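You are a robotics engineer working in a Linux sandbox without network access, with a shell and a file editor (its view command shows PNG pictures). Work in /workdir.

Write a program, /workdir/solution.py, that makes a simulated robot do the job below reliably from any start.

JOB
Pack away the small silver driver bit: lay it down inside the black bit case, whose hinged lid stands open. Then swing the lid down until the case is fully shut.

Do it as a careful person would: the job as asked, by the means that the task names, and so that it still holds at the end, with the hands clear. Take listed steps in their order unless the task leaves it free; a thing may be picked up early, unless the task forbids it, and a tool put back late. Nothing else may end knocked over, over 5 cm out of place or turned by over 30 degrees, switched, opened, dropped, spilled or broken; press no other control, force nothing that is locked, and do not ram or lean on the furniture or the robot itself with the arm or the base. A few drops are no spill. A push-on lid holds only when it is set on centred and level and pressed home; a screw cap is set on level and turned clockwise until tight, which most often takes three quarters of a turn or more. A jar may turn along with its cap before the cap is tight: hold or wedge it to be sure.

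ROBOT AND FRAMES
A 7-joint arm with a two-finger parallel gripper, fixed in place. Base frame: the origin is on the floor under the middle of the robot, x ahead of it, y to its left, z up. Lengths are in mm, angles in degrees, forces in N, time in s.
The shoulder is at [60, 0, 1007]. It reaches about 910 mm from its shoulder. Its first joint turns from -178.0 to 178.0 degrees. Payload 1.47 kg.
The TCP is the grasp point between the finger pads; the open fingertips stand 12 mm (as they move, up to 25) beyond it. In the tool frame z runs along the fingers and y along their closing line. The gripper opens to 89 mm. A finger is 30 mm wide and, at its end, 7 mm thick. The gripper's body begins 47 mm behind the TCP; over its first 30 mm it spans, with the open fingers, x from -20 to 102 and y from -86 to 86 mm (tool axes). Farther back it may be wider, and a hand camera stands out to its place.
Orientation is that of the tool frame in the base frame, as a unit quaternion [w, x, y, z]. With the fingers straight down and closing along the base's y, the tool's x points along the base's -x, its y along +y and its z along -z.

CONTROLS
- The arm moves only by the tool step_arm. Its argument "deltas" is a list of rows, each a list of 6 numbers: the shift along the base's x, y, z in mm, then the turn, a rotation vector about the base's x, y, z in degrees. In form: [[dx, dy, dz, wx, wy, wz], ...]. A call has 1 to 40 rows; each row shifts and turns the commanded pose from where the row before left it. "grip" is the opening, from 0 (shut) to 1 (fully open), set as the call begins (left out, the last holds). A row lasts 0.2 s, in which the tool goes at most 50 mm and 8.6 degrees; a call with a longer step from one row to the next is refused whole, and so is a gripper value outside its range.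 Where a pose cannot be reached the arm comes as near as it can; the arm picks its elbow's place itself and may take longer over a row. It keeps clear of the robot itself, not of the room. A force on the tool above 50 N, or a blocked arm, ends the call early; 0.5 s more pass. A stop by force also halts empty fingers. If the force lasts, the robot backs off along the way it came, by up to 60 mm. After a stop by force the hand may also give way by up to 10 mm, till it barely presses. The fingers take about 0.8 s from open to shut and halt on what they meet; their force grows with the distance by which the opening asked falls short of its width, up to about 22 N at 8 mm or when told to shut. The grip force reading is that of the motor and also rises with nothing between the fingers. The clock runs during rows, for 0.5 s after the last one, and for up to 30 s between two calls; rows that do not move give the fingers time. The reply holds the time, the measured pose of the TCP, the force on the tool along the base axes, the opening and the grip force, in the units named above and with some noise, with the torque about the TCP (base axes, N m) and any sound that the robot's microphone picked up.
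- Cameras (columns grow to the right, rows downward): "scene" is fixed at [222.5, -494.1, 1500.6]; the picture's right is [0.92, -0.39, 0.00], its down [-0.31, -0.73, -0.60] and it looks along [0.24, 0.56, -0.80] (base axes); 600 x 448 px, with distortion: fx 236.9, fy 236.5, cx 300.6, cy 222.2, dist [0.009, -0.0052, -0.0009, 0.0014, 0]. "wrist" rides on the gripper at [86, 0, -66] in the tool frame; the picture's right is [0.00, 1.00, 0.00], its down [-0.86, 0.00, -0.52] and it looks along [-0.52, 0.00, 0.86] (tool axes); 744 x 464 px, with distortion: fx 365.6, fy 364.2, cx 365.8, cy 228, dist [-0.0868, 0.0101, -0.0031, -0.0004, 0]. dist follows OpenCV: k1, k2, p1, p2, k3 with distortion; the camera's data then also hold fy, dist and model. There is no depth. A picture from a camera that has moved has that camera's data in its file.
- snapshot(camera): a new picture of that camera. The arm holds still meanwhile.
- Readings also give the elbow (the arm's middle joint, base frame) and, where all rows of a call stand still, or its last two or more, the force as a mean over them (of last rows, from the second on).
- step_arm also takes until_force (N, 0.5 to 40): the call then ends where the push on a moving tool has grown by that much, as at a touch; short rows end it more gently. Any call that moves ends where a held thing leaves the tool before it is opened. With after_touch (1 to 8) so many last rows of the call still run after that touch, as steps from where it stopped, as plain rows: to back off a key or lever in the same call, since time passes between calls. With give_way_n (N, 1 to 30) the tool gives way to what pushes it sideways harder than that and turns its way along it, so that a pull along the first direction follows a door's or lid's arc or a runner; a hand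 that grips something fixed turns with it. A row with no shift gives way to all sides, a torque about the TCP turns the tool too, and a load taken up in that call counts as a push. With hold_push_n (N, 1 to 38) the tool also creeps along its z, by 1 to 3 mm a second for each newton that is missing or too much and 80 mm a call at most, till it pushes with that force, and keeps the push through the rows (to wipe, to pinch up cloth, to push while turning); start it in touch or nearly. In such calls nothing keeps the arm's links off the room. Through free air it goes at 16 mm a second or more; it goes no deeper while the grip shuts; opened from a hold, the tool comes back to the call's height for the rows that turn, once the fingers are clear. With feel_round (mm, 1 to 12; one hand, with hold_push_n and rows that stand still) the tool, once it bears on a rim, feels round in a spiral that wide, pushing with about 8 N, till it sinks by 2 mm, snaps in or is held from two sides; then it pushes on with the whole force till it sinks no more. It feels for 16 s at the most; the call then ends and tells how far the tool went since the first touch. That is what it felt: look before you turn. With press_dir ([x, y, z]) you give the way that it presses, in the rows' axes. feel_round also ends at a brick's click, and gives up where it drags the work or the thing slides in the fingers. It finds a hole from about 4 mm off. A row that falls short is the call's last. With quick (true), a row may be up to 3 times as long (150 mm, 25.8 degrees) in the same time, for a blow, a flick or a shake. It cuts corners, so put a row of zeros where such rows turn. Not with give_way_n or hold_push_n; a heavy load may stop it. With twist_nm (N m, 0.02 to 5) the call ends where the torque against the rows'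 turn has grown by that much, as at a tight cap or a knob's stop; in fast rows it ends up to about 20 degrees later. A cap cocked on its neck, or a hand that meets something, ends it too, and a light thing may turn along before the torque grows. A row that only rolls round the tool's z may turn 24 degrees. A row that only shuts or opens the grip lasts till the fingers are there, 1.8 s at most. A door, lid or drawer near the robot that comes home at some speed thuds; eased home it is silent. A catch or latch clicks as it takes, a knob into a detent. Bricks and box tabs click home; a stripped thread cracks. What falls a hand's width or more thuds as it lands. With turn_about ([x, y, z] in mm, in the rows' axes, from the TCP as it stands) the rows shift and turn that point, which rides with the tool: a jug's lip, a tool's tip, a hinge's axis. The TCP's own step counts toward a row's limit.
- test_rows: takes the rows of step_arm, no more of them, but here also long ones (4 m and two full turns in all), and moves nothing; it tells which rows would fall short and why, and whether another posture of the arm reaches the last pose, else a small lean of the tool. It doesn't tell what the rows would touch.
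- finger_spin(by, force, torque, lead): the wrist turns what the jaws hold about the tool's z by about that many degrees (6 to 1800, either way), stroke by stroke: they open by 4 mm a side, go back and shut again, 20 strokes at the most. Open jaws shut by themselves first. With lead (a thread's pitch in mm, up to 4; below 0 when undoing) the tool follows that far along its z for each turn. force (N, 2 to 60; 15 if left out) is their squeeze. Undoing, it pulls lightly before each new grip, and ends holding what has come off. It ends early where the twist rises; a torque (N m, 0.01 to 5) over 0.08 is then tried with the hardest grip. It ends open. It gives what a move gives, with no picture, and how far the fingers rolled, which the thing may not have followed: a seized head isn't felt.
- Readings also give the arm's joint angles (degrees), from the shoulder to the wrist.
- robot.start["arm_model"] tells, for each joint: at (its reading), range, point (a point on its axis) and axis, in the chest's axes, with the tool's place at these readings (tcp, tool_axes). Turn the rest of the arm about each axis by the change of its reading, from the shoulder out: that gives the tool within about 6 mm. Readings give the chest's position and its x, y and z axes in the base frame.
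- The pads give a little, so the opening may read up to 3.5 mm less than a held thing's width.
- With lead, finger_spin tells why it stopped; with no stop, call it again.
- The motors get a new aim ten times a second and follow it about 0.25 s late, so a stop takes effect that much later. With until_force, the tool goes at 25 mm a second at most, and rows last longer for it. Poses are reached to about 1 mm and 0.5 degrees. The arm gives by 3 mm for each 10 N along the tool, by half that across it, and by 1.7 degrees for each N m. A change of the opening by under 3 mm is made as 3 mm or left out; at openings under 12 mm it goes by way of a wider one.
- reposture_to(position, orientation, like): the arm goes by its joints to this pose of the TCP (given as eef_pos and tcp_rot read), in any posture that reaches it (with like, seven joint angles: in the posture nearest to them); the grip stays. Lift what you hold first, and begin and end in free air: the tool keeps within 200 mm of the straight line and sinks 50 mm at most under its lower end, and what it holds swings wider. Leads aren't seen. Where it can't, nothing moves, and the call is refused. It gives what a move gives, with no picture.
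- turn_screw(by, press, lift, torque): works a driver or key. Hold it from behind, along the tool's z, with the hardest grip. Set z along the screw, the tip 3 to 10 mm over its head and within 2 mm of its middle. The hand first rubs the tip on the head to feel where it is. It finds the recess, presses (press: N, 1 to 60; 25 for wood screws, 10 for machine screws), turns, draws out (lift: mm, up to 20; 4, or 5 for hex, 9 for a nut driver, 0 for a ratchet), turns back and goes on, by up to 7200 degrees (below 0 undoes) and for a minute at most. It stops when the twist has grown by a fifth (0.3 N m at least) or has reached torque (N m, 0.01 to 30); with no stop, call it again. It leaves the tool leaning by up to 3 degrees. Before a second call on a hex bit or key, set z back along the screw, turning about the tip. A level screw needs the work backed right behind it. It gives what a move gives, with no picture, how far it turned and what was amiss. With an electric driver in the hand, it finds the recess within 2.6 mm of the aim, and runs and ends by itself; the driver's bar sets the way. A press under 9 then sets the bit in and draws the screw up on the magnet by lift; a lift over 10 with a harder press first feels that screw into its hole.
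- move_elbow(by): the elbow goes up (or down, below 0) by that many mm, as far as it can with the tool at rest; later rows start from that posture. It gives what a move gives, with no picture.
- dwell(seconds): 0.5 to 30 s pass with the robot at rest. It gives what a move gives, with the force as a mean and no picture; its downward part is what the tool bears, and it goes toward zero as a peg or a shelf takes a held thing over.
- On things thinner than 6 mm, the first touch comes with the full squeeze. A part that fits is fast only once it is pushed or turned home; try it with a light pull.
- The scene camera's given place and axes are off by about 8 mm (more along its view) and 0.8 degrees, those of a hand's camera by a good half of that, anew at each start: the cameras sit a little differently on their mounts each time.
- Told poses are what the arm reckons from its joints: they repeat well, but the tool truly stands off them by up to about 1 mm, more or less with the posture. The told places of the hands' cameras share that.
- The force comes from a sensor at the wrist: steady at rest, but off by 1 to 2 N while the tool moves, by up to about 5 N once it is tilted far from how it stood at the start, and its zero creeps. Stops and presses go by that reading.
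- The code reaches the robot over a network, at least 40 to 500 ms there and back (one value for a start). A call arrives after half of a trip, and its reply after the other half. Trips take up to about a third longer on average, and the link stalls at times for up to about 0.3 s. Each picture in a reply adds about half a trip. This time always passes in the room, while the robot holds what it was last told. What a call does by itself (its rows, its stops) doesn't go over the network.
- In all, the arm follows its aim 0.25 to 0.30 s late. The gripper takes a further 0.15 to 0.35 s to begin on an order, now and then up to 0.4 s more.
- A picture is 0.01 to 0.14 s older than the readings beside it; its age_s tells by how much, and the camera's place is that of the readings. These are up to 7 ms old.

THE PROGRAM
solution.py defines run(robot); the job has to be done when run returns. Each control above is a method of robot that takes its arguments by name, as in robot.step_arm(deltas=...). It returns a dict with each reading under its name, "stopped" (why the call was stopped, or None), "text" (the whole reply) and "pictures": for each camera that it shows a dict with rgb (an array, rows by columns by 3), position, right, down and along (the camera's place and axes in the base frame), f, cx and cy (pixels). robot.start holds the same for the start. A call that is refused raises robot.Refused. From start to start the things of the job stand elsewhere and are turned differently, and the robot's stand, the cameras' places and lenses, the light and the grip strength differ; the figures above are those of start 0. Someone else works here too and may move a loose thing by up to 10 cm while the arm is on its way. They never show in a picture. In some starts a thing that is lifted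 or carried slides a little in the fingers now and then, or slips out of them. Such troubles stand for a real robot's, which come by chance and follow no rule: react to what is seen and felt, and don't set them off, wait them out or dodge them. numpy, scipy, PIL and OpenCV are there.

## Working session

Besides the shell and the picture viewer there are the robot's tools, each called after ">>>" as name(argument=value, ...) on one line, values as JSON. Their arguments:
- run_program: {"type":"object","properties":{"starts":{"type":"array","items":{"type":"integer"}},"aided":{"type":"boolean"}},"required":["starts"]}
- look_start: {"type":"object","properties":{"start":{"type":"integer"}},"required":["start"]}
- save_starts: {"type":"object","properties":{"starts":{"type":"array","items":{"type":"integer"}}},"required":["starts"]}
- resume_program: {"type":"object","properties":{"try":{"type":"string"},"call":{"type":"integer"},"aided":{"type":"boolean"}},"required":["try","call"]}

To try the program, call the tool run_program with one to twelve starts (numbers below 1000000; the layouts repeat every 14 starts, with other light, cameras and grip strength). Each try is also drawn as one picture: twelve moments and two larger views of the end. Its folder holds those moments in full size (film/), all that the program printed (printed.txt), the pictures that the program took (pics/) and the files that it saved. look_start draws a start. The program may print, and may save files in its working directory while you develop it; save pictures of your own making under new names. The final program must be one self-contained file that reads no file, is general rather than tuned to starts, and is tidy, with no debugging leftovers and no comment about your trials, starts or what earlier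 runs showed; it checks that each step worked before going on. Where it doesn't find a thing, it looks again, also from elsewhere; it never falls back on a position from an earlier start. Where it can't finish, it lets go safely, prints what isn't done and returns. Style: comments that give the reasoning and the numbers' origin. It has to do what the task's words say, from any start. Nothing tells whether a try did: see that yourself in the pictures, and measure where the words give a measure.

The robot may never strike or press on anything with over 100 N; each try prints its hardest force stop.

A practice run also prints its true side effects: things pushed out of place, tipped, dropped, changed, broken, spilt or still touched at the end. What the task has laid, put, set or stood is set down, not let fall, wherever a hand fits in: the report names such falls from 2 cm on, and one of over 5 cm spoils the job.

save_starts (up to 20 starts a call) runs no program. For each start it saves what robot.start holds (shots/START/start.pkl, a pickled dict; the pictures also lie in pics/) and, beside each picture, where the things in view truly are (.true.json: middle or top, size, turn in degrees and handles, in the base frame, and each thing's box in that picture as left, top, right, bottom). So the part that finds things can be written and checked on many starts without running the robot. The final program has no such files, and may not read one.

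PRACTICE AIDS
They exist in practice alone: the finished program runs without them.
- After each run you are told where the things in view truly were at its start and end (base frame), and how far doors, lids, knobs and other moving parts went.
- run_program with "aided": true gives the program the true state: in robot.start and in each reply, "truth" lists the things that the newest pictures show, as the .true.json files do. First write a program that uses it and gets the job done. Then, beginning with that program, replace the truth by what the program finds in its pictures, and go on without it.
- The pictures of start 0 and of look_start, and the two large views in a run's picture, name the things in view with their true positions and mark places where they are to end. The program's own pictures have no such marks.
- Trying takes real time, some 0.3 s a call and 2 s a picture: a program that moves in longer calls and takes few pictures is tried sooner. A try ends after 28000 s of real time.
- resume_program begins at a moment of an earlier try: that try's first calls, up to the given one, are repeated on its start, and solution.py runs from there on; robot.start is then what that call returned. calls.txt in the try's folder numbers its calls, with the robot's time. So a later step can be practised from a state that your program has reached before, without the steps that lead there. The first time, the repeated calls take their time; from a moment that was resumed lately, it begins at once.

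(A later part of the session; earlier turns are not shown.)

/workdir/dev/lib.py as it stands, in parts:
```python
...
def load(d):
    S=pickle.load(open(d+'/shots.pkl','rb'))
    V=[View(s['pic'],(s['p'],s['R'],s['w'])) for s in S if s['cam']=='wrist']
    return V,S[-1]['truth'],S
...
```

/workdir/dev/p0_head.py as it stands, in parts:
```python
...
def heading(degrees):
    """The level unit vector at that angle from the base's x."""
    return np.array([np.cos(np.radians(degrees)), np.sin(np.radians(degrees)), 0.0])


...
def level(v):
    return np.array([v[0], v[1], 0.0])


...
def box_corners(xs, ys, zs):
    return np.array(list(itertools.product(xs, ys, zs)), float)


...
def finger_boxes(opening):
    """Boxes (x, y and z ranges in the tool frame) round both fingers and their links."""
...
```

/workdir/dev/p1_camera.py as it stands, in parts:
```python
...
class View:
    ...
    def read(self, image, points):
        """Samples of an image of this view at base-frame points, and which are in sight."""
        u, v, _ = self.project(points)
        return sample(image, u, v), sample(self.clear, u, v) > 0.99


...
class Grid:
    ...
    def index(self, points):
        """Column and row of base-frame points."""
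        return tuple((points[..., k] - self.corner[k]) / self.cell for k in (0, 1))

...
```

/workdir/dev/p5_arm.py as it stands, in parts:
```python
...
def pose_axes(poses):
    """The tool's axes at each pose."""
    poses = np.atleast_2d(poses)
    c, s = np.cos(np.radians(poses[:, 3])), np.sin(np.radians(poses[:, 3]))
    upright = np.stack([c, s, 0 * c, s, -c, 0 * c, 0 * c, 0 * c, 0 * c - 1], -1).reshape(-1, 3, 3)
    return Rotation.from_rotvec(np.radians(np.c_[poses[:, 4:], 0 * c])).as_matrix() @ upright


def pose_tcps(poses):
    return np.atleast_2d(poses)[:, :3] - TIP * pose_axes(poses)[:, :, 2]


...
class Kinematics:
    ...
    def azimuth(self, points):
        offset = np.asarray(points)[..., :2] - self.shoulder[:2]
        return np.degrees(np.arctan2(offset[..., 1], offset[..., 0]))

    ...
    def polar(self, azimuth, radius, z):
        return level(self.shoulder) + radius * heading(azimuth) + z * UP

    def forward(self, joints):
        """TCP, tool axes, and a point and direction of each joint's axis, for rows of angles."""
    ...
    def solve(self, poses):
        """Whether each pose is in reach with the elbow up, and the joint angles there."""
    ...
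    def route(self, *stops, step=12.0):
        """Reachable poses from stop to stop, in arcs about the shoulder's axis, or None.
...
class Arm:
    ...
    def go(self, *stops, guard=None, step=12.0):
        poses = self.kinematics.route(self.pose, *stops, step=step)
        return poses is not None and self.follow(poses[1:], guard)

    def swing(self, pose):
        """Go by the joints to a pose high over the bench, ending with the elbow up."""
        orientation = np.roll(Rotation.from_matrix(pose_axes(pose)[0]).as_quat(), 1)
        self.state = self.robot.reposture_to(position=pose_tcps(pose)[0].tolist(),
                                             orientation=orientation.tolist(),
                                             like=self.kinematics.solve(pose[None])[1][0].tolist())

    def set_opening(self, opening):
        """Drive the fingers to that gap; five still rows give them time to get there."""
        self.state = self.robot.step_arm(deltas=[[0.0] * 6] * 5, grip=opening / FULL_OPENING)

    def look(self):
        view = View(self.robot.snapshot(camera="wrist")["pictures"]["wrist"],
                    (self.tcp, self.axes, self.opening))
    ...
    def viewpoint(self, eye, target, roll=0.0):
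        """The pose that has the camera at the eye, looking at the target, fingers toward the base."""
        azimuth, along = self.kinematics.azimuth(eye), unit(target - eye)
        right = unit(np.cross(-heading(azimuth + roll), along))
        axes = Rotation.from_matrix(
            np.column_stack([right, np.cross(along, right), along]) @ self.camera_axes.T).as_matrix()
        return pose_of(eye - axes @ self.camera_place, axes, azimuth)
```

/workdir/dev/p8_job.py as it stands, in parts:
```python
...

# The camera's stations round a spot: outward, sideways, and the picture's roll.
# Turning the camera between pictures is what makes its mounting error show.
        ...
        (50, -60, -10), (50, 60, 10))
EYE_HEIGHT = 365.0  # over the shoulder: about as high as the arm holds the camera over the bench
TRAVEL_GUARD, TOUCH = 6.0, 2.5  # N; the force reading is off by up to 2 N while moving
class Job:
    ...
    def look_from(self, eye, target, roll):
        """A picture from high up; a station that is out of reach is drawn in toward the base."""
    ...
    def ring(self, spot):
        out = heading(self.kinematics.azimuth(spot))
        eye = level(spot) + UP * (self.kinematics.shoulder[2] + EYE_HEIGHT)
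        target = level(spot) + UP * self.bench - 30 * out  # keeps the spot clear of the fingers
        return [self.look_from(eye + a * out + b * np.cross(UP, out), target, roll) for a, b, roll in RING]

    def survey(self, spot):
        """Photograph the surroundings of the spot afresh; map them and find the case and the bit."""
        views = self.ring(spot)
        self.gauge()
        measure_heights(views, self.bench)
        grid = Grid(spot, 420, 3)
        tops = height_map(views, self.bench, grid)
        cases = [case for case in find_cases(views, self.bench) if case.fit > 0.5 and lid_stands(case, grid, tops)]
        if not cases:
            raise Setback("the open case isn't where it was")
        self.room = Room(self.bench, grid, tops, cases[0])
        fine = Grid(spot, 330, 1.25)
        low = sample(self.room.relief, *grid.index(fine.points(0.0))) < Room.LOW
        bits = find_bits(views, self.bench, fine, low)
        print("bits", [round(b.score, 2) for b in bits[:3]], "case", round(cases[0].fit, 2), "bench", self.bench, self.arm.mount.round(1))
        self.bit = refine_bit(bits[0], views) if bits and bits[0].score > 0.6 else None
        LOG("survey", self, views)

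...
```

```bash
cd /workdir/dev; tail -5 ../runs/014_start100/calls.txt | cut -c1-400; tail -2 ../runs/014_start102/calls.txt | cut -c1-400; cat > /tmp/t.py <<'E'
exec(open('/workdir/dev/lib.py').read())
np.set_printoptions(legacy='1.25',suppress=True)
st=pickle.load(open('/workdir/shots/19/start.pkl','rb'))
class R: start=st
a=Arm(R);k=a.kinematics
for r in (480,560,640):
  spot=k.polar(-45,r,915);out=heading(-45);eye=level(spot)+UP*1372;prev=None
  for x,b,roll in RING:
    e=eye+x*out+b*np.cross(UP,out)
    for pull in range(0,400,20):
        p=a.viewpoint(e-pull*heading(k.azimuth(e)),spot-30*out,roll)
        ok,q=k.solve(p[None])
        if ok[0]:break
    low=None
    if prev is not None:
        tcp,ax,_,_=k.forward(np.linspace(prev,q[0],20));low=(np.vstack([box_corners(*b) for b in finger_boxes(89)])@np.swapaxes(ax,1,2)+tcp[:,None])[...,2].min().round()
    prev=q[0]
    print(r,(x,b),pull,q.round(),low)
E
python3 /tmp/t.py
```

```text
12 16.4 s snapshot
13 23.0 s reposture_to
14 23.1 s snapshot
15 25.1 s reposture_to
16 25.1 s snapshot
25 36.1 s reposture_to
26 36.3 s snapshot
480 (0, 170) 0 [[-31.  -5.   0.  74.  -1.  95. -37.]] None
480 (-120, 130) 0 [[-28. -42.   0. 115.  -7.  71. -23.]] 1243.0
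480 (-180, 0) 0 [[-45. -64.   0. 135.  -0.  60.   0.]] 1243.0
480 (-120, -130) 0 [[-62. -42.   0. 115.   6.  71.  23.]] 1243.0
480 (0, -170) 0 [[-59.  -5.   0.  73.   1.  95.  37.]] 1243.0
480 (50, -60) 0 [[-49.  -6.   0.  77.  -0.  89.  13.]] 1261.0
480 (50, 60) 0 [[-41.  -6.   0.  78.  -0.  89. -13.]] 1261.0
560 (0, 170) 0 [[-33.  12.   0.  53.  -2.  97. -36.]] None
560 (-120, 130) 0 [[-31. -29.   0. 109.  -7.  64. -22.]] 1242.0
560 (-180, 0) 0 [[-45. -50.   0. 131.  -0.  50.   0.]] 1242.0
560 (-120, -130) 0 [[-59. -29.   0. 108.   6.  64.  23.]] 1242.0
560 (0, -170) 0 [[-57.  12.   0.  52.   1.  98.  36.]] 1242.0
560 (50, -60) 0 [[-49.  12.   0.  55.   0.  93.  13.]] 1261.0
560 (50, 60) 0 [[-41.  12.   0.  55.  -0.  93. -12.]] 1261.0
640 (0, 170) 40 [[-35.  16.   0.  51.  -1.  90. -37.]] None
640 (-120, 130) 0 [[-33. -16.   0.  98.  -7.  61. -22.]] 1241.0
640 (-180, 0) 0 [[-45. -35.   0. 123.  -0.  43.   0.]] 1241.0
640 (-120, -130) 0 [[-57. -16.   0.  98.   6.  61.  22.]] 1242.0
640 (0, -170) 40 [[-55.  16.   0.  50.   1.  90.  37.]] 1242.0
640 (50, -60) 40 [[-48.  18.   0.  50.  -0.  87.  13.]] 1255.0
640 (50, 60) 40 [[-42.  18.   0.  50.  -0.  87. -13.]] 1255.0
```

```bash
cd /workdir/dev; python3 - <<'E'
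s=open('p5_arm.py').read()
i=s.index('    def swing');j=s.index('    def set_opening')
s=s[:i]+'''    def swing(self, pose):
        """Go to a pose high over the bench by the joints, which sets the elbow upright as well."""
        pose = self.kinematics.route(pose)[0]
        orientation = np.roll(Rotation.from_matrix(pose_axes(pose)[0]).as_quat(), 1)
        try:
            self.state = self.robot.reposture_to(position=pose_tcps(pose)[0].tolist(),
                                                 orientation=orientation.tolist(),
                                                 like=self.kinematics.solve(pose[None])[1][0].tolist())
        except self.robot.Refused:
            print("REFUSED", self.kinematics.solve(pose[None])[1][0].round())
            self.go(pose, step=30)

'''+s[j:]
open('p5_arm.py','w').write(s)
s=open('p8_job.py').read()
i=s.index("# The camera's stations");j=s.index('EYE_HEIGHT =')
s=s[:i]+'''# The camera's stations over a spot: distance from the shoulder's axis, degrees to
# the side, and the picture's roll.  They span what the arm reaches at that height;
# turning the camera between pictures is what makes its mounting error show.
RING = ((600, 16, 30), (495, 14, 15), (470, 0, 0), (495, -14, -15), (600, -16, -30),
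        (640, -5, -10), (640, 5, 10))
'''+s[j:]
i=s.index("        out = heading(self.kinematics.azimuth(spot))");j=s.index('    def survey')
s=s[:i]+'''        azimuth, z = self.kinematics.azimuth(spot), self.kinematics.shoulder[2] + EYE_HEIGHT
        target = level(spot) + UP * self.bench - 30 * heading(azimuth)  # keeps the spot clear of the fingers
        return [self.look_from(self.kinematics.polar(azimuth + side, radius, z), target, roll)
                for radius, side, roll in RING]

'''+s[j:]
open('p8_job.py','w').write(s)
E
```

```text
(no output)
```

>>> run_program(starts=[100,101,102], aided=true)

```text
start 100: the program ran to its end; ended at 147 s after 59 calls; force stops 0; side effects: none; picture: runs/015_start100/film.png
truly, at the start (base frame, mm): driver bit middle [330.0, -483.0, 918.0], turned 98.0 degrees; bit case top [530.0, -361.0, 919.0], turned -40.0 degrees; bit case lid middle [567.0, -317.0, 1016.0], turned to 90.1 degrees (shut 0.0, open 105.0)
truly, at the end (base frame, mm): bit case lid middle [530.0, -361.0, 972.0], turned to -0.0 degrees (shut 0.0, open 105.0); bit case middle [530.0, -361.0, 940.0], turned -40.0 degrees; pack five release button middle [366.0, -562.0, 982.0], slid to -0.0 (shut 0.0, open 4.0); timber wedge middle [705.0, -270.0, 944.0], turned -131.0 degrees; pack four release button middle [356.0, -558.0, 948.0], slid to -0.0 (shut 0.0, open 4.0); battery pack middle [326.0, -596.0, 990.0], turned -140.0 degrees; battery charger middle [527.0, -590.0, 944.0], turned -135.0 degrees; hand sander middle [768.0, -405.0, 984.0], turned -130.0 degrees
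truly, parts that move: bit case lid turns from 0 (shut) to 105 (open) degrees: 90.1 at the start, -0 to 90.1 on the way, -0 at the end; pack five release button slides from 0 (shut) to 4 (open) mm: -0 at the start, -0 to -0 on the way, -0 at the end; pack four release button slides from 0 (shut) to 4 (open) mm: -0 at the start, -0 to -0 on the way, -0 at the end; spray trigger turns from 0 (shut) to 20 (open) degrees: -0 at the start, -0 to -0 on the way, -0 at the end; router switch slides from 0 (shut) to 12 (open) mm: 0 at the start, 0 to 0 on the way, 0 at the end; pack one release button slides from 0 (shut) to 4 (open) mm: -0 at the start, -0 to -0 on the way, -0 at the end
bits [0.83, 0.49, 0.49] case 0.75 bench 913.5 [-1.7 -1.9 -7.2  0.4  0.2 -0.3]
  ERR case [ 1.4 -0.4] 0.0 lid 90.7 bit [ 2.1 -0.5] 0.2
place (0.0, 6.0, 300.0, 6.0, 0.0, 8.8, array([8.4]))
grasp (20.0, 0.0, 0.0, 0.0, 7.0, 0.0, 1.5)
  near [0.91]
  shift [-0.5  0.2  0. ] 0.2
  near [0.79]
  shift [-1.4 11.   0. ] 178.5
  touch 1.3
  width 6.5
  lay 1.6 6.5
  near [0.82]
  in case Bit(centre=array([ 533.52164074, -364.65214152,  920.675     ]), yaw=260.25, score=0.8236985013045084)
push (0, 0, 17.1, 1.3, 0.0)
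   [55 step_arm] heard: click
  lid 0.8 [0.5, 0.0, 0.9]
  shut fit 0.7735849056603774 0.4

start 101: the program ran to its end; ended at 149 s after 59 calls; force stops 0; side effects: none; picture: runs/015_start101/film.png
truly, at the start (base frame, mm): driver bit middle [361.0, -375.0, 918.0], turned 103.0 degrees; bit case top [513.0, -309.0, 919.0], turned -77.0 degrees; bit case lid middle [568.0, -296.0, 1016.0], turned to 90.1 degrees (shut 0.0, open 105.0); bit case middle [513.0, -309.0, 940.0], turned -77.0 degrees; pack five release button middle [366.0, -492.0, 982.0], slid to -0.0 (shut 0.0, open 4.0); pack four release button middle [357.0, -487.0, 948.0], slid to -0.0 (shut 0.0, open 4.0); battery pack middle [326.0, -526.0, 990.0], turned -140.0 degrees; spray trigger middle [203.0, -589.0, 1155.0], turned to -0.0 degrees (shut 0.0, open 20.0); timber wedge middle [705.0, -200.0, 944.0], turned -131.0 degrees; battery pack middle [322.0, -527.0, 940.0], turned -131.0 degrees; battery charger middle [527.0, -519.0, 944.0], turned -135.0 degrees
truly, at the end (base frame, mm): bit case lid middle [512.0, -309.0, 972.0], turned to -0.0 degrees (shut 0.0, open 105.0); bit case middle [513.0, -309.0, 940.0], turned -77.0 degrees; pack five release button middle [366.0, -492.0, 982.0], slid to -0.0 (shut 0.0, open 4.0); battery pack middle [326.0, -526.0, 990.0], turned -140.0 degrees; pack four release button middle [357.0, -487.0, 948.0], slid to -0.0 (shut 0.0, open 4.0); timber wedge middle [705.0, -200.0, 944.0], turned -131.0 degrees; spray trigger middle [203.0, -589.0, 1155.0], turned to -0.0 degrees (shut 0.0, open 20.0); battery charger middle [527.0, -519.0, 944.0], turned -135.0 degrees; battery pack middle [322.0, -527.0, 940.0],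 turned -131.0 degrees
truly, parts that move: bit case lid turns from 0 (shut) to 105 (open) degrees: 90.1 at the start, -0 to 90.1 on the way, -0 at the end; pack five release button slides from 0 (shut) to 4 (open) mm: -0 at the start, -0 to -0 on the way, -0 at the end; pack four release button slides from 0 (shut) to 4 (open) mm: -0 at the start, -0 to -0 on the way, -0 at the end; spray trigger turns from 0 (shut) to 20 (open) degrees: -0 at the start, -0 to -0 on the way, -0 at the end; pack one release button slides from 0 (shut) to 4 (open) mm: -0 at the start, -0 to -0 on the way, -0 at the end; router bit turns from 0 (shut) to 360 (open) degrees: 0 at the start, 0 to 0 on the way, 0 at the end; router switch slides from 0 (shut) to 12 (open) mm: 0 at the start, 0 to 0 on the way, 0 at the end; fixings box latch turns from 0 (shut) to 100 (open) degrees: 0 at the start, 0 to 0 on the way, 0 at the end
bits [0.84, 0.52, 0.5] case 0.84 bench 915.0 [-4.3 -0.4  0.5  0.3 -0.2 -0.4]
  ERR case [-0.9 -0.4] -0.1 lid 90.4 bit [0.2 0.4] 0.5
place (0.0, 6.0, 300.0, 6.0, 0.0, 9.5, array([8.4]))
grasp (20.0, 0.0, 0.0, 0.0, 7.0, 0.0, 0.0)
  near [0.83]
  shift [-0.4 -0.5  0. ] -0.2
  near [0.87]
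  shift [0.5 0.7 0. ] 1.2
  touch 0.7
  width 6.5
  lay 1.3 6.5
  near [0.78]
  in case Bit(centre=array([ 512.32013816, -311.62550659,  922.175     ]), yaw=221.25, score=0.7755299914130029)
push (0, 0, 17.9, 1.2, 0.0)
   [55 step_arm] heard: click
  lid 0.3 [-0.1, 0.2, 0.6]
  shut fit 0.9305555555555556 0.17647058823529413

start 102: the program ran to its end; ended at 162 s after 58 calls; force stops 0; side effects: none; picture: runs/015_start102/film.png
truly, at the start (base frame, mm): driver bit middle [481.0, -526.0, 918.0], turned 34.0 degrees; bit case top [521.0, -337.0, 919.0], turned -135.0 degrees; bit case lid middle [561.0, -378.0, 1016.0], turned to 90.1 degrees (shut 0.0, open 105.0)
truly, at the end (base frame, mm): bit case lid middle [521.0, -337.0, 972.0], turned to -0.0 degrees (shut 0.0, open 105.0); bit case middle [521.0, -337.0, 940.0], turned -135.0 degrees; pack five release button middle [402.0, -527.0, 982.0], slid to -0.0 (shut 0.0, open 4.0); battery pack middle [361.0, -561.0, 990.0], turned -140.0 degrees; pack four release button middle [392.0, -522.0, 948.0], slid to -0.0 (shut 0.0, open 4.0); timber wedge middle [741.0, -235.0, 944.0], turned -131.0 degrees; battery charger middle [563.0, -554.0, 944.0], turned -135.0 degrees; battery pack middle [357.0, -562.0, 940.0], turned -131.0 degrees
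truly, parts that move: bit case lid turns from 0 (shut) to 105 (open) degrees: 90.1 at the start, -0 to 90.1 on the way, -0 at the end; pack five release button slides from 0 (shut) to 4 (open) mm: -0 at the start, -0 to -0 on the way, -0 at the end; pack four release button slides from 0 (shut) to 4 (open) mm: -0 at the start, -0 to -0 on the way, -0 at the end; spray trigger turns from 0 (shut) to 20 (open) degrees: -0 at the start, -0 to -0 on the way, -0 at the end; router switch slides from 0 (shut) to 12 (open) mm: 0 at the start, 0 to 0 on the way, 0 at the end; pack one release button slides from 0 (shut) to 4 (open) mm: -0 at the start, -0 to -0 on the way, -0 at the end
bits [0.77, 0.53, 0.47] case 0.81 bench 913.0 [ 1.7  1.2 -4.7 -0.2 -0.   0.1]
  ERR case [-0.4  1.8] -0.3 lid 91.0 bit [0.4 0.8] -0.8
place (0.0, 6.0, 230.0, 6.0, 0.0, 11.0, array([4.5]))
grasp (15.0, 0.0, 0.0, -10.0, 7.0, -7.0, 30.6)
  near [0.69]
  shift [ 0.6 -0.2  0. ] 0.2
  near [0.6]
  shift [11.5  5.1  0. ] 177.8
  touch 0.9
  width 6.8
  lay 3.8 6.5
  near [0.69]
  in case Bit(centre=array([ 523.42829955, -320.8395466 ,  920.175     ]), yaw=98.75, score=0.6855964611733893)
push (0, 0, 15.4, 2.0, 5.0)
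   [54 step_arm] heard: click
  lid 0.8 [-0.1, -0.1, 0.6]
  shut fit 0.6779661016949152 0.1111111111111111
```

```bash
cd /workdir; ls; ls dev; wc -l dev/p*.py dev/devrun.py; cat solution.py
```

```text
dev
pics
runs
shots
solution.py
start0
__pycache__
base.py
devrun.py
lib.py
mont.py
mounts.pkl
ov.py
p0_head.py
p1_camera.py
p2_relief.py
p3_case.py
p4_bit.py
p5_arm.py
p6_room.py
p7_plan.py
p8_job.py
rooms.pkl
tops.pkl
  113 dev/p0_head.py
  189 dev/p1_camera.py
   89 dev/p2_relief.py
  185 dev/p3_case.py
  130 dev/p4_bit.py
  196 dev/p5_arm.py
   50 dev/p6_room.py
  162 dev/p7_plan.py
  224 dev/p8_job.py
   42 dev/devrun.py
 1380 total
exec(compile(open('/workdir/dev/devrun.py').read(),'devrun','exec'))
```

```bash
cd /workdir/dev; cat p0_head.py p1_camera.py p2_relief.py
```

```text
"""Lay the driver bit in the open bit case, then swing the lid shut.

Plan: photograph the bench from above with the hand camera; from those pictures
calibrate that camera, map the heights of everything on the bench and find the
case and the bit; pick the bit up, lay it on the case's floor, push the lid
over and press it home.  Every step is checked by sight or touch.

Lengths are in mm, angles in degrees, forces in N, all in the base frame unless
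the tool frame is named.
"""
import itertools
from dataclasses import dataclass, replace

import cv2
import numpy as np
from scipy import ndimage
from scipy.optimize import least_squares
from scipy.spatial.transform import Rotation

UP = np.array([0.0, 0.0, 1.0])


# ------------------------------------------------------------------ geometry

def unit(v):
    v = np.asarray(v, float)
    return v / np.linalg.norm(v, axis=-1, keepdims=True)


def heading(degrees):
    """The level unit vector at that angle from the base's x."""
    return np.array([np.cos(np.radians(degrees)), np.sin(np.radians(degrees)), 0.0])


def bearing(v):
    return float(np.degrees(np.arctan2(v[1], v[0])))


def wrapped(degrees):
    return (degrees + 180) % 360 - 180


def level(v):
    return np.array([v[0], v[1], 0.0])


def turn(axis, degrees):
    return Rotation.from_rotvec(np.radians(degrees) * unit(axis)).as_matrix()


def box_corners(xs, ys, zs):
    return np.array(list(itertools.product(xs, ys, zs)), float)


def box_distance(offsets, halves):
    """Signed distance to a box of these half sizes, for offsets from its middle."""
    beyond = np.abs(offsets) - halves
    return np.linalg.norm(np.maximum(beyond, 0), axis=-1) + np.minimum(beyond.max(-1), 0)


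def box_points(xs, ys, zs, step):
    """Points on the faces of an axis-parallel box, about a step apart."""
    ticks = [np.linspace(a, b, int(np.ceil((b - a) / step)) + 1) for a, b in (xs, ys, zs)]
    grid = np.stack(np.meshgrid(*ticks, indexing="ij"), -1)
    shell = np.ones(grid.shape[:3], bool)
    shell[1:-1, 1:-1, 1:-1] = False
    return grid[shell]


# ---------------------------------------------------------------- hand shape

FULL_OPENING = 89.0


def tip_length(opening):
    """How far the fingertips stand beyond the TCP.

    Each finger rides on a 55 mm link, which swings it from 12 mm out when open
    to 25 mm out when nearly shut.
    """
    return np.sqrt(55.0 ** 2 - (opening / 2 - 9.0) ** 2) - 30.0


def finger_boxes(opening):
    """Boxes (x, y and z ranges in the tool frame) round both fingers and their links."""
    gap, tip = opening / 2, tip_length(opening)
    # 30 mm wide and 7 mm thick at the end; the rest is the hand's profile, felt against an edge.
    one = [((-15, 15), (gap, gap + 7), (tip - 7.5, tip)),
           ((-16, 16), (gap, gap + 17), (tip - 44, tip - 7.5)),
           ((-16, 16), (gap, gap + 23), (tip - 50, tip - 44)),
           ((-16, 16), (gap, gap + 29), (tip - 56, tip - 50)),
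           ((-16, 16), (gap, gap + 41), (tip - 60, tip - 56)),
           ((-10, 10), (gap, gap + 52), (tip - 85, tip - 60))]
    return one + [(x, (-y[1], -y[0]), z) for x, y, z in one]


# Behind the fingers, measured likewise and off pictures: the gripper's body, the
# box on its back, the camera and its stalk, the cable plug and the wrist's tube.
BODY_BOXES = [((-22, 28), (-50, 50), (-82, -47)),
              ((-37, 37), (-49, 49), (-150, -82)),
              ((-56, -22), (-18, 18), (-118, -82)),
              ((62, 107), (-23, 23), (-100, -64)),
              ((35, 66), (-8, 8), (-122, -86)),
              ((-12, 12), (-52, -35), (-170, -145)),
              ((-40, 40), (-40, 40), (-290, -150))]


def hand_points(opening):
    """Points on the outside of the whole hand, closer together on the fingers."""
    boxes = finger_boxes(opening) + BODY_BOXES
    points = np.vstack([box_points(*box, 15 if box in BODY_BOXES else 9) for box in boxes])
    low, high = np.moveaxis(np.array(boxes, float), 2, 0)
    return points[~((points[:, None] > low) & (points[:, None] < high)).all(2).any(1)]


# ------------------------------------------------------------------- cameras

def sample(image, u, v, outside=0.0):
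    """Bilinear samples of an image at pixel positions of any shape."""
    shape, count, width = np.shape(u), np.size(u), 1024
    maps = [np.resize(np.clip(a, -1e4, 1e4).astype(np.float32), (-(-count // width), width))
            for a in (u, v)]
    out = cv2.remap(image, *maps, cv2.INTER_LINEAR, borderValue=(outside,) * 4)
    return out.reshape(-1, *image.shape[2:])[:count].reshape(shape + image.shape[2:])


class View:
    """One picture, freed of lens distortion, with its camera's pose."""

    def __init__(self, picture, hand=None):
        """hand is (TCP, tool axes, opening) for a picture by the hand camera."""
        self.hand = hand
        self.K = np.array([[picture["f"], 0, picture["cx"]],
                           [0, picture.get("fy", picture["f"]), picture["cy"]], [0, 0, 1.0]])
        rgb = np.ascontiguousarray(picture["rgb"])
        maps = cv2.initUndistortRectifyMap(self.K, np.array(picture.get("dist", [0] * 5), float),
                                           None, self.K, rgb.shape[1::-1], cv2.CV_32FC1)
        self.rgb = cv2.remap(rgb, *maps, cv2.INTER_CUBIC, borderMode=cv2.BORDER_REPLICATE)
        self.told = (np.array(picture["position"], float), Rotation.from_matrix(
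            np.column_stack([picture[k] for k in ("right", "down", "along")])).as_matrix())
        self.grey = cv2.cvtColor(self.rgb, cv2.COLOR_RGB2GRAY)
        self.features = self.even = self.steel = self.heights = None  # worked out when needed
        self.remount(np.zeros(6))

    def pose(self, mount):
        """Place and axes, given the mount's error (shift and turn in the camera's axes)."""
        position, axes = self.told
        return (position + axes @ mount[:3],
                axes @ Rotation.from_rotvec(np.radians(mount[3:])).as_matrix())

    def remount(self, mount):
        self.position, self.axes = self.pose(mount)
        self.clear = np.zeros(self.rgb.shape[:2], np.float32)
        self.clear[2:-2, 2:-2] = 1
        if self.hand is not None:
            # Blank out the fingers: widely while the mount's error is unknown.
            tcp, axes, opening = self.hand
            margin = 2.5 if mount.any() else 8.0
            for box in finger_boxes(opening):
                corners = box_corners(*[(a - margin, b + margin) for a, b in box])
                u, v, _ = self.project(corners @ axes.T + tcp)
                outline = cv2.convexHull(np.c_[u, v].clip(-3000, 3000).astype(np.int32))
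                cv2.fillConvexPoly(self.clear, outline, 0)

    def project(self, points):
        c = (points - self.position) @ self.axes
        depth = np.maximum(c[..., 2], 1e-3)
        return (self.K[0, 0] * c[..., 0] / depth + self.K[0, 2],
                self.K[1, 1] * c[..., 1] / depth + self.K[1, 2], depth)

    def rays(self, u, v):
        c = np.stack([(u - self.K[0, 2]) / self.K[0, 0], (v - self.K[1, 2]) / self.K[1, 1],
                      np.ones(np.shape(u))], -1)
        return c @ self.axes.T

    def on_plane(self, u, v, z):
        """Where the pixels' rays meet the level plane (or planes) at height z."""
        rays = self.rays(u, v)
        return self.position + rays * ((z - self.position[2]) / np.minimum(rays[..., 2], -1e-3))[..., None]

    def from_plane(self, z):
        """The homography from (x, y, 1) on the level plane at height z to pixels."""
        return self.K @ self.axes.T @ np.column_stack([[1, 0, 0], [0, 1, 0], UP * z - self.position])

    def read(self, image, points):
        """Samples of an image of this view at base-frame points, and which are in sight."""
        u, v, _ = self.project(points)
        return sample(image, u, v), sample(self.clear, u, v) > 0.99


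def matched_pixels(a, b):
    """Pixel positions of the SIFT features that two views share."""
    for view in (a, b):
        if view.features is None:
            # The low threshold admits wood grain; the precise upscale avoids a quarter-pixel bias.
            sift = cv2.SIFT_create(1200, 3, 0.012, 10, 1.6, True)
            keys, codes = sift.detectAndCompute(view.grey, view.clear.astype(np.uint8))
            view.features = np.array([k.pt for k in keys]).reshape(-1, 2), codes
    if min(len(a.features[0]), len(b.features[0])) < 2:
        return np.zeros((0, 2)), np.zeros((0, 2))
    pairs = cv2.BFMatcher().knnMatch(a.features[1], b.features[1], k=2)
    good = np.array([(m.queryIdx, m.trainIdx) for m, n in pairs if m.distance < 0.75 * n.distance],
                    int).reshape(-1, 2)
    return a.features[0][good[:, 0]], b.features[0][good[:, 1]]


def calibrate(views):
    """The hand camera's mounting error, from features that the views share.

    The rays to one feature from two views have to meet; the error that makes
    them miss least is taken, held to its stated size (5 mm, 0.5 degrees).
    """
    pairs = []
    for i, j in itertools.combinations(range(len(views)), 2):
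        a, b = views[i], views[j]
        if 30 < np.linalg.norm(a.position - b.position) < 420:
            pa, pb = matched_pixels(a, b)
            pairs.append((i, j, unit(a.rays(*pa.T) @ a.axes), unit(b.rays(*pb.T) @ b.axes)))
    spread = np.array([5, 5, 5, 0.5, 0.5, 0.5])

    def misses(mount):
        poses = [view.pose(mount) for view in views]
        out = [mount / spread * 0.7]
        for i, j, ra, rb in pairs:
            base = unit(poses[j][0] - poses[i][0])
            na, nb = np.cross(base, ra @ poses[i][1].T), np.cross(base, rb @ poses[j][1].T)
            size = np.sqrt((na ** 2).sum(1) + (nb ** 2).sum(1))
            out.append(views[0].K[0, 0] * (np.cross(na, nb) @ base) / size)  # in pixels
        return np.concatenate(out)

    mount = np.zeros(6)
    for tolerance in (3.0, 0.6):
        mount = least_squares(misses, mount, loss="cauchy", f_scale=tolerance, x_scale=spread).x
    return mount


class Grid:
    """A level raster: cell (row, column) lies at corner + cell * (column, row)."""

    def __init__(self, centre, half, cell):
        self.cell, self.size = cell, int(2 * half / cell) + 1
        self.corner = np.array(centre[:2], float) - half
        self.to_base = np.array([[cell, 0, self.corner[0]], [0, cell, self.corner[1]], [0, 0, 1.0]])

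    def points(self, z):
        ticks = np.arange(self.size) * self.cell
        x, y = np.meshgrid(self.corner[0] + ticks, self.corner[1] + ticks)
        return np.stack([x, y, np.broadcast_to(z, x.shape)], -1)

    def index(self, points):
        """Column and row of base-frame points."""
        return tuple((points[..., k] - self.corner[k]) / self.cell for k in (0, 1))

    def warp(self, view, image, z):
        """An image of the view as it would lie on the level plane at height z."""
        return cv2.warpPerspective(image, view.from_plane(z) @ self.to_base, (self.size,) * 2,
                                   flags=cv2.INTER_LINEAR | cv2.WARP_INVERSE_MAP)


def light_level(views):
    """The grey level that parts the bench's pale wood from the floor and from most things.

    Exposure varies by about a fifth from picture to picture; the floor is under half as bright.
    """
    return 0.6 * max(np.percentile(view.grey, 85) for view in views)


def bench_height(views):
    """The height at which the views agree best about the wood's grain."""
    grid = Grid(np.mean([view.position for view in views], axis=0), 550, 2.5)
    light, grains = light_level(views), []
    for view in views:
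        grey = view.grey.astype(np.float32)
        fine = cv2.GaussianBlur(grey, (0, 0), 1.2) - cv2.GaussianBlur(grey, (0, 0), 4)
        fine /= np.sqrt(cv2.GaussianBlur(fine ** 2, (0, 0), 6) + 0.5)
        grains.append(fine * (grey > light) * view.clear)

    def agreement(z):
        laid = [grid.warp(view, grain, z) for view, grain in zip(views, grains)]
        return float((sum(laid) ** 2 - sum(a ** 2 for a in laid)).sum())

    lowest = min(view.position[2] for view in views)
    best = max(np.arange(600, lowest - 150, 4.0), key=agreement)
    return float(max(best + np.arange(-4, 4.1, 0.5), key=agreement))


def even_out(views, bench):
    """Give each view an image .even, in which the bench's wood is (1, 1, 1).

    Exposure and colour cast change from picture to picture; wood is what the
    light pixels mostly are where the views overlap.
    """
    grid = Grid(np.mean([view.position for view in views], axis=0), 600, 5)
    laid = np.array([np.where(grid.warp(view, view.clear, bench)[..., None] > 0.99,
                              grid.warp(view, cv2.blur(view.rgb, (5, 5)), bench), 0)
                     for view in views], float)
    seen, light = laid.any(-1), laid.mean(-1) > light_level(views)
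    wood = light & (light.sum(0) >= 0.7 * seen.sum(0))
    for view, image, mask in zip(views, laid, wood):
        if view.even is None:
            colour = np.median(image[mask] if mask.sum() > 100 else laid[wood], axis=0)
            view.even = (view.rgb / colour).astype(np.float32)


# ------------------------------------------------------ heights on the bench

# Heights over the bench that are tried for each pixel: closely spaced where the
# hand will work, sparsely for the tallest things and for the floor far below.
LEVELS = np.r_[-920, -750, -600, -470, -360, -270, -190, -130, -85, -55, -32, -18, -10,
               np.arange(-4, 172, 4), np.arange(174, 340, 8)].astype(float)
HALF_SIZE = np.diag([0.5, 0.5, 1])


def smooth_costs(cost, small, large):
    """Semi-global matching: sum the costs along rows and columns, charging for steps."""
    total = np.zeros_like(cost)
    for axis, way in itertools.product((0, 1), (1, -1)):
        lines, sums, jumps = (np.moveaxis(a, axis, 0)[::way] for a in (cost, total, large))
        run = np.zeros_like(lines[0])
        for line, out, jump in zip(lines, sums, jumps):
            run -= run.min(1, keepdims=True)
            best = np.minimum(run, jump[:, None])
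            best[:, 1:] = np.minimum(best[:, 1:], run[:, :-1] + small)
            best[:, :-1] = np.minimum(best[:, :-1], run[:, 1:] + small)
            run = line + best
            out += run
    return total


def pixel_heights(view, others, bench):
    """The height of what each pixel shows, by a plane sweep at half resolution."""
    def prepared(v):
        colour = np.sqrt(cv2.pyrDown(v.even))
        grey = colour.mean(2)
        fine = grey - cv2.GaussianBlur(grey, (0, 0), 2)
        fine /= np.sqrt(cv2.GaussianBlur(fine ** 2, (0, 0), 2) + 0.006 ** 2)
        # Shading differs between views far more than hue and fine texture do.
        channels = np.dstack([3 * grey, 8 * (colour[..., 0] - colour[..., 2]),
                              8 * (colour[..., 1] - grey), 0.25 * fine])
        return np.where(v.clear[::2, ::2, None] > 0, channels, 100).astype(np.float32)

    own, sources = prepared(view), [prepared(other) for other in others]
    size, add_up = own.shape[1::-1], np.ones((1, 4), np.float32)
    cost = np.empty((len(LEVELS), *own.shape[:2]), np.float32)
    for k, z in enumerate(bench + LEVELS):
        to_plane = np.linalg.inv(HALF_SIZE @ view.from_plane(z))
        each = []
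        for other, source in zip(others, sources):
            laid = cv2.warpPerspective(source, HALF_SIZE @ other.from_plane(z) @ to_plane, size,
                                       flags=cv2.INTER_LINEAR | cv2.WARP_INVERSE_MAP,
                                       borderValue=(100,) * 4)
            gap = cv2.transform(cv2.absdiff(own, laid), add_up)
            # Out of the other's sight costs about as much as a poor match.
            each.append(cv2.blur(np.where(gap > 20, np.float32(0.45), np.minimum(gap, 1)), (3, 3)))
        each = np.array(each)
        # The worst view is left out, as something may hide the spot from it.
        cost[k] = (each.sum(0) - each.max(0)) / (len(each) - 1) if len(each) > 2 else each.mean(0)
    edges = cv2.morphologyEx(own[..., :3], cv2.MORPH_GRADIENT, np.ones((3, 3))).sum(2)
    total = smooth_costs(np.ascontiguousarray(cost.transpose(1, 2, 0)), 0.12,
                         0.5 + 2.5 / (1 + (edges / 0.4) ** 2))
    return np.where(view.clear[::2, ::2] > 0, bench + LEVELS[total.argmin(2)], np.nan).astype(np.float32)


def measure_heights(views, bench):
    """Give each view an image .heights, matched against the four views nearest to it."""
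    for view in views:
        others = sorted((other for other in views if other is not view),
                        key=lambda other: np.linalg.norm(other.position - view.position))
        view.heights = pixel_heights(view, others[:4], bench)


def height_map(views, bench, grid):
    """The top of whatever stands on each cell of the grid.

    Each view votes on each point in space: free where it sees past the point,
    solid where it sees a surface at the point, and weakly solid behind that.
    Only what is joined to the bench counts, which drops false matches in mid-air.
    """
    top = np.full((grid.size,) * 2, bench, np.float32)
    standing = np.ones(top.shape, np.uint8)
    for z in bench + LEVELS[LEVELS >= 8]:
        seen = np.array([cv2.warpPerspective(
            view.heights, HALF_SIZE @ view.from_plane(z) @ grid.to_base, top.shape,
            flags=cv2.INTER_NEAREST | cv2.WARP_INVERSE_MAP, borderValue=np.nan) for view in views]) - z
        free, hidden = (seen < -5).sum(0), (seen >= 22).sum(0)
        hits = np.isfinite(seen).sum(0) - free - hidden
        standing = cv2.dilate(standing, np.ones((3, 3))) * (hits + hidden >= 0.6 * free)
        solid = standing * ((hits + 0.35 * hidden > free) & (hits >= 2))
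        # High up, few views overlap, so it takes a wider patch to be believed.
        top[ndimage.binary_opening(solid, np.ones((2, 2) if z < bench + 165 else (5, 5)))] = z
    return top
```

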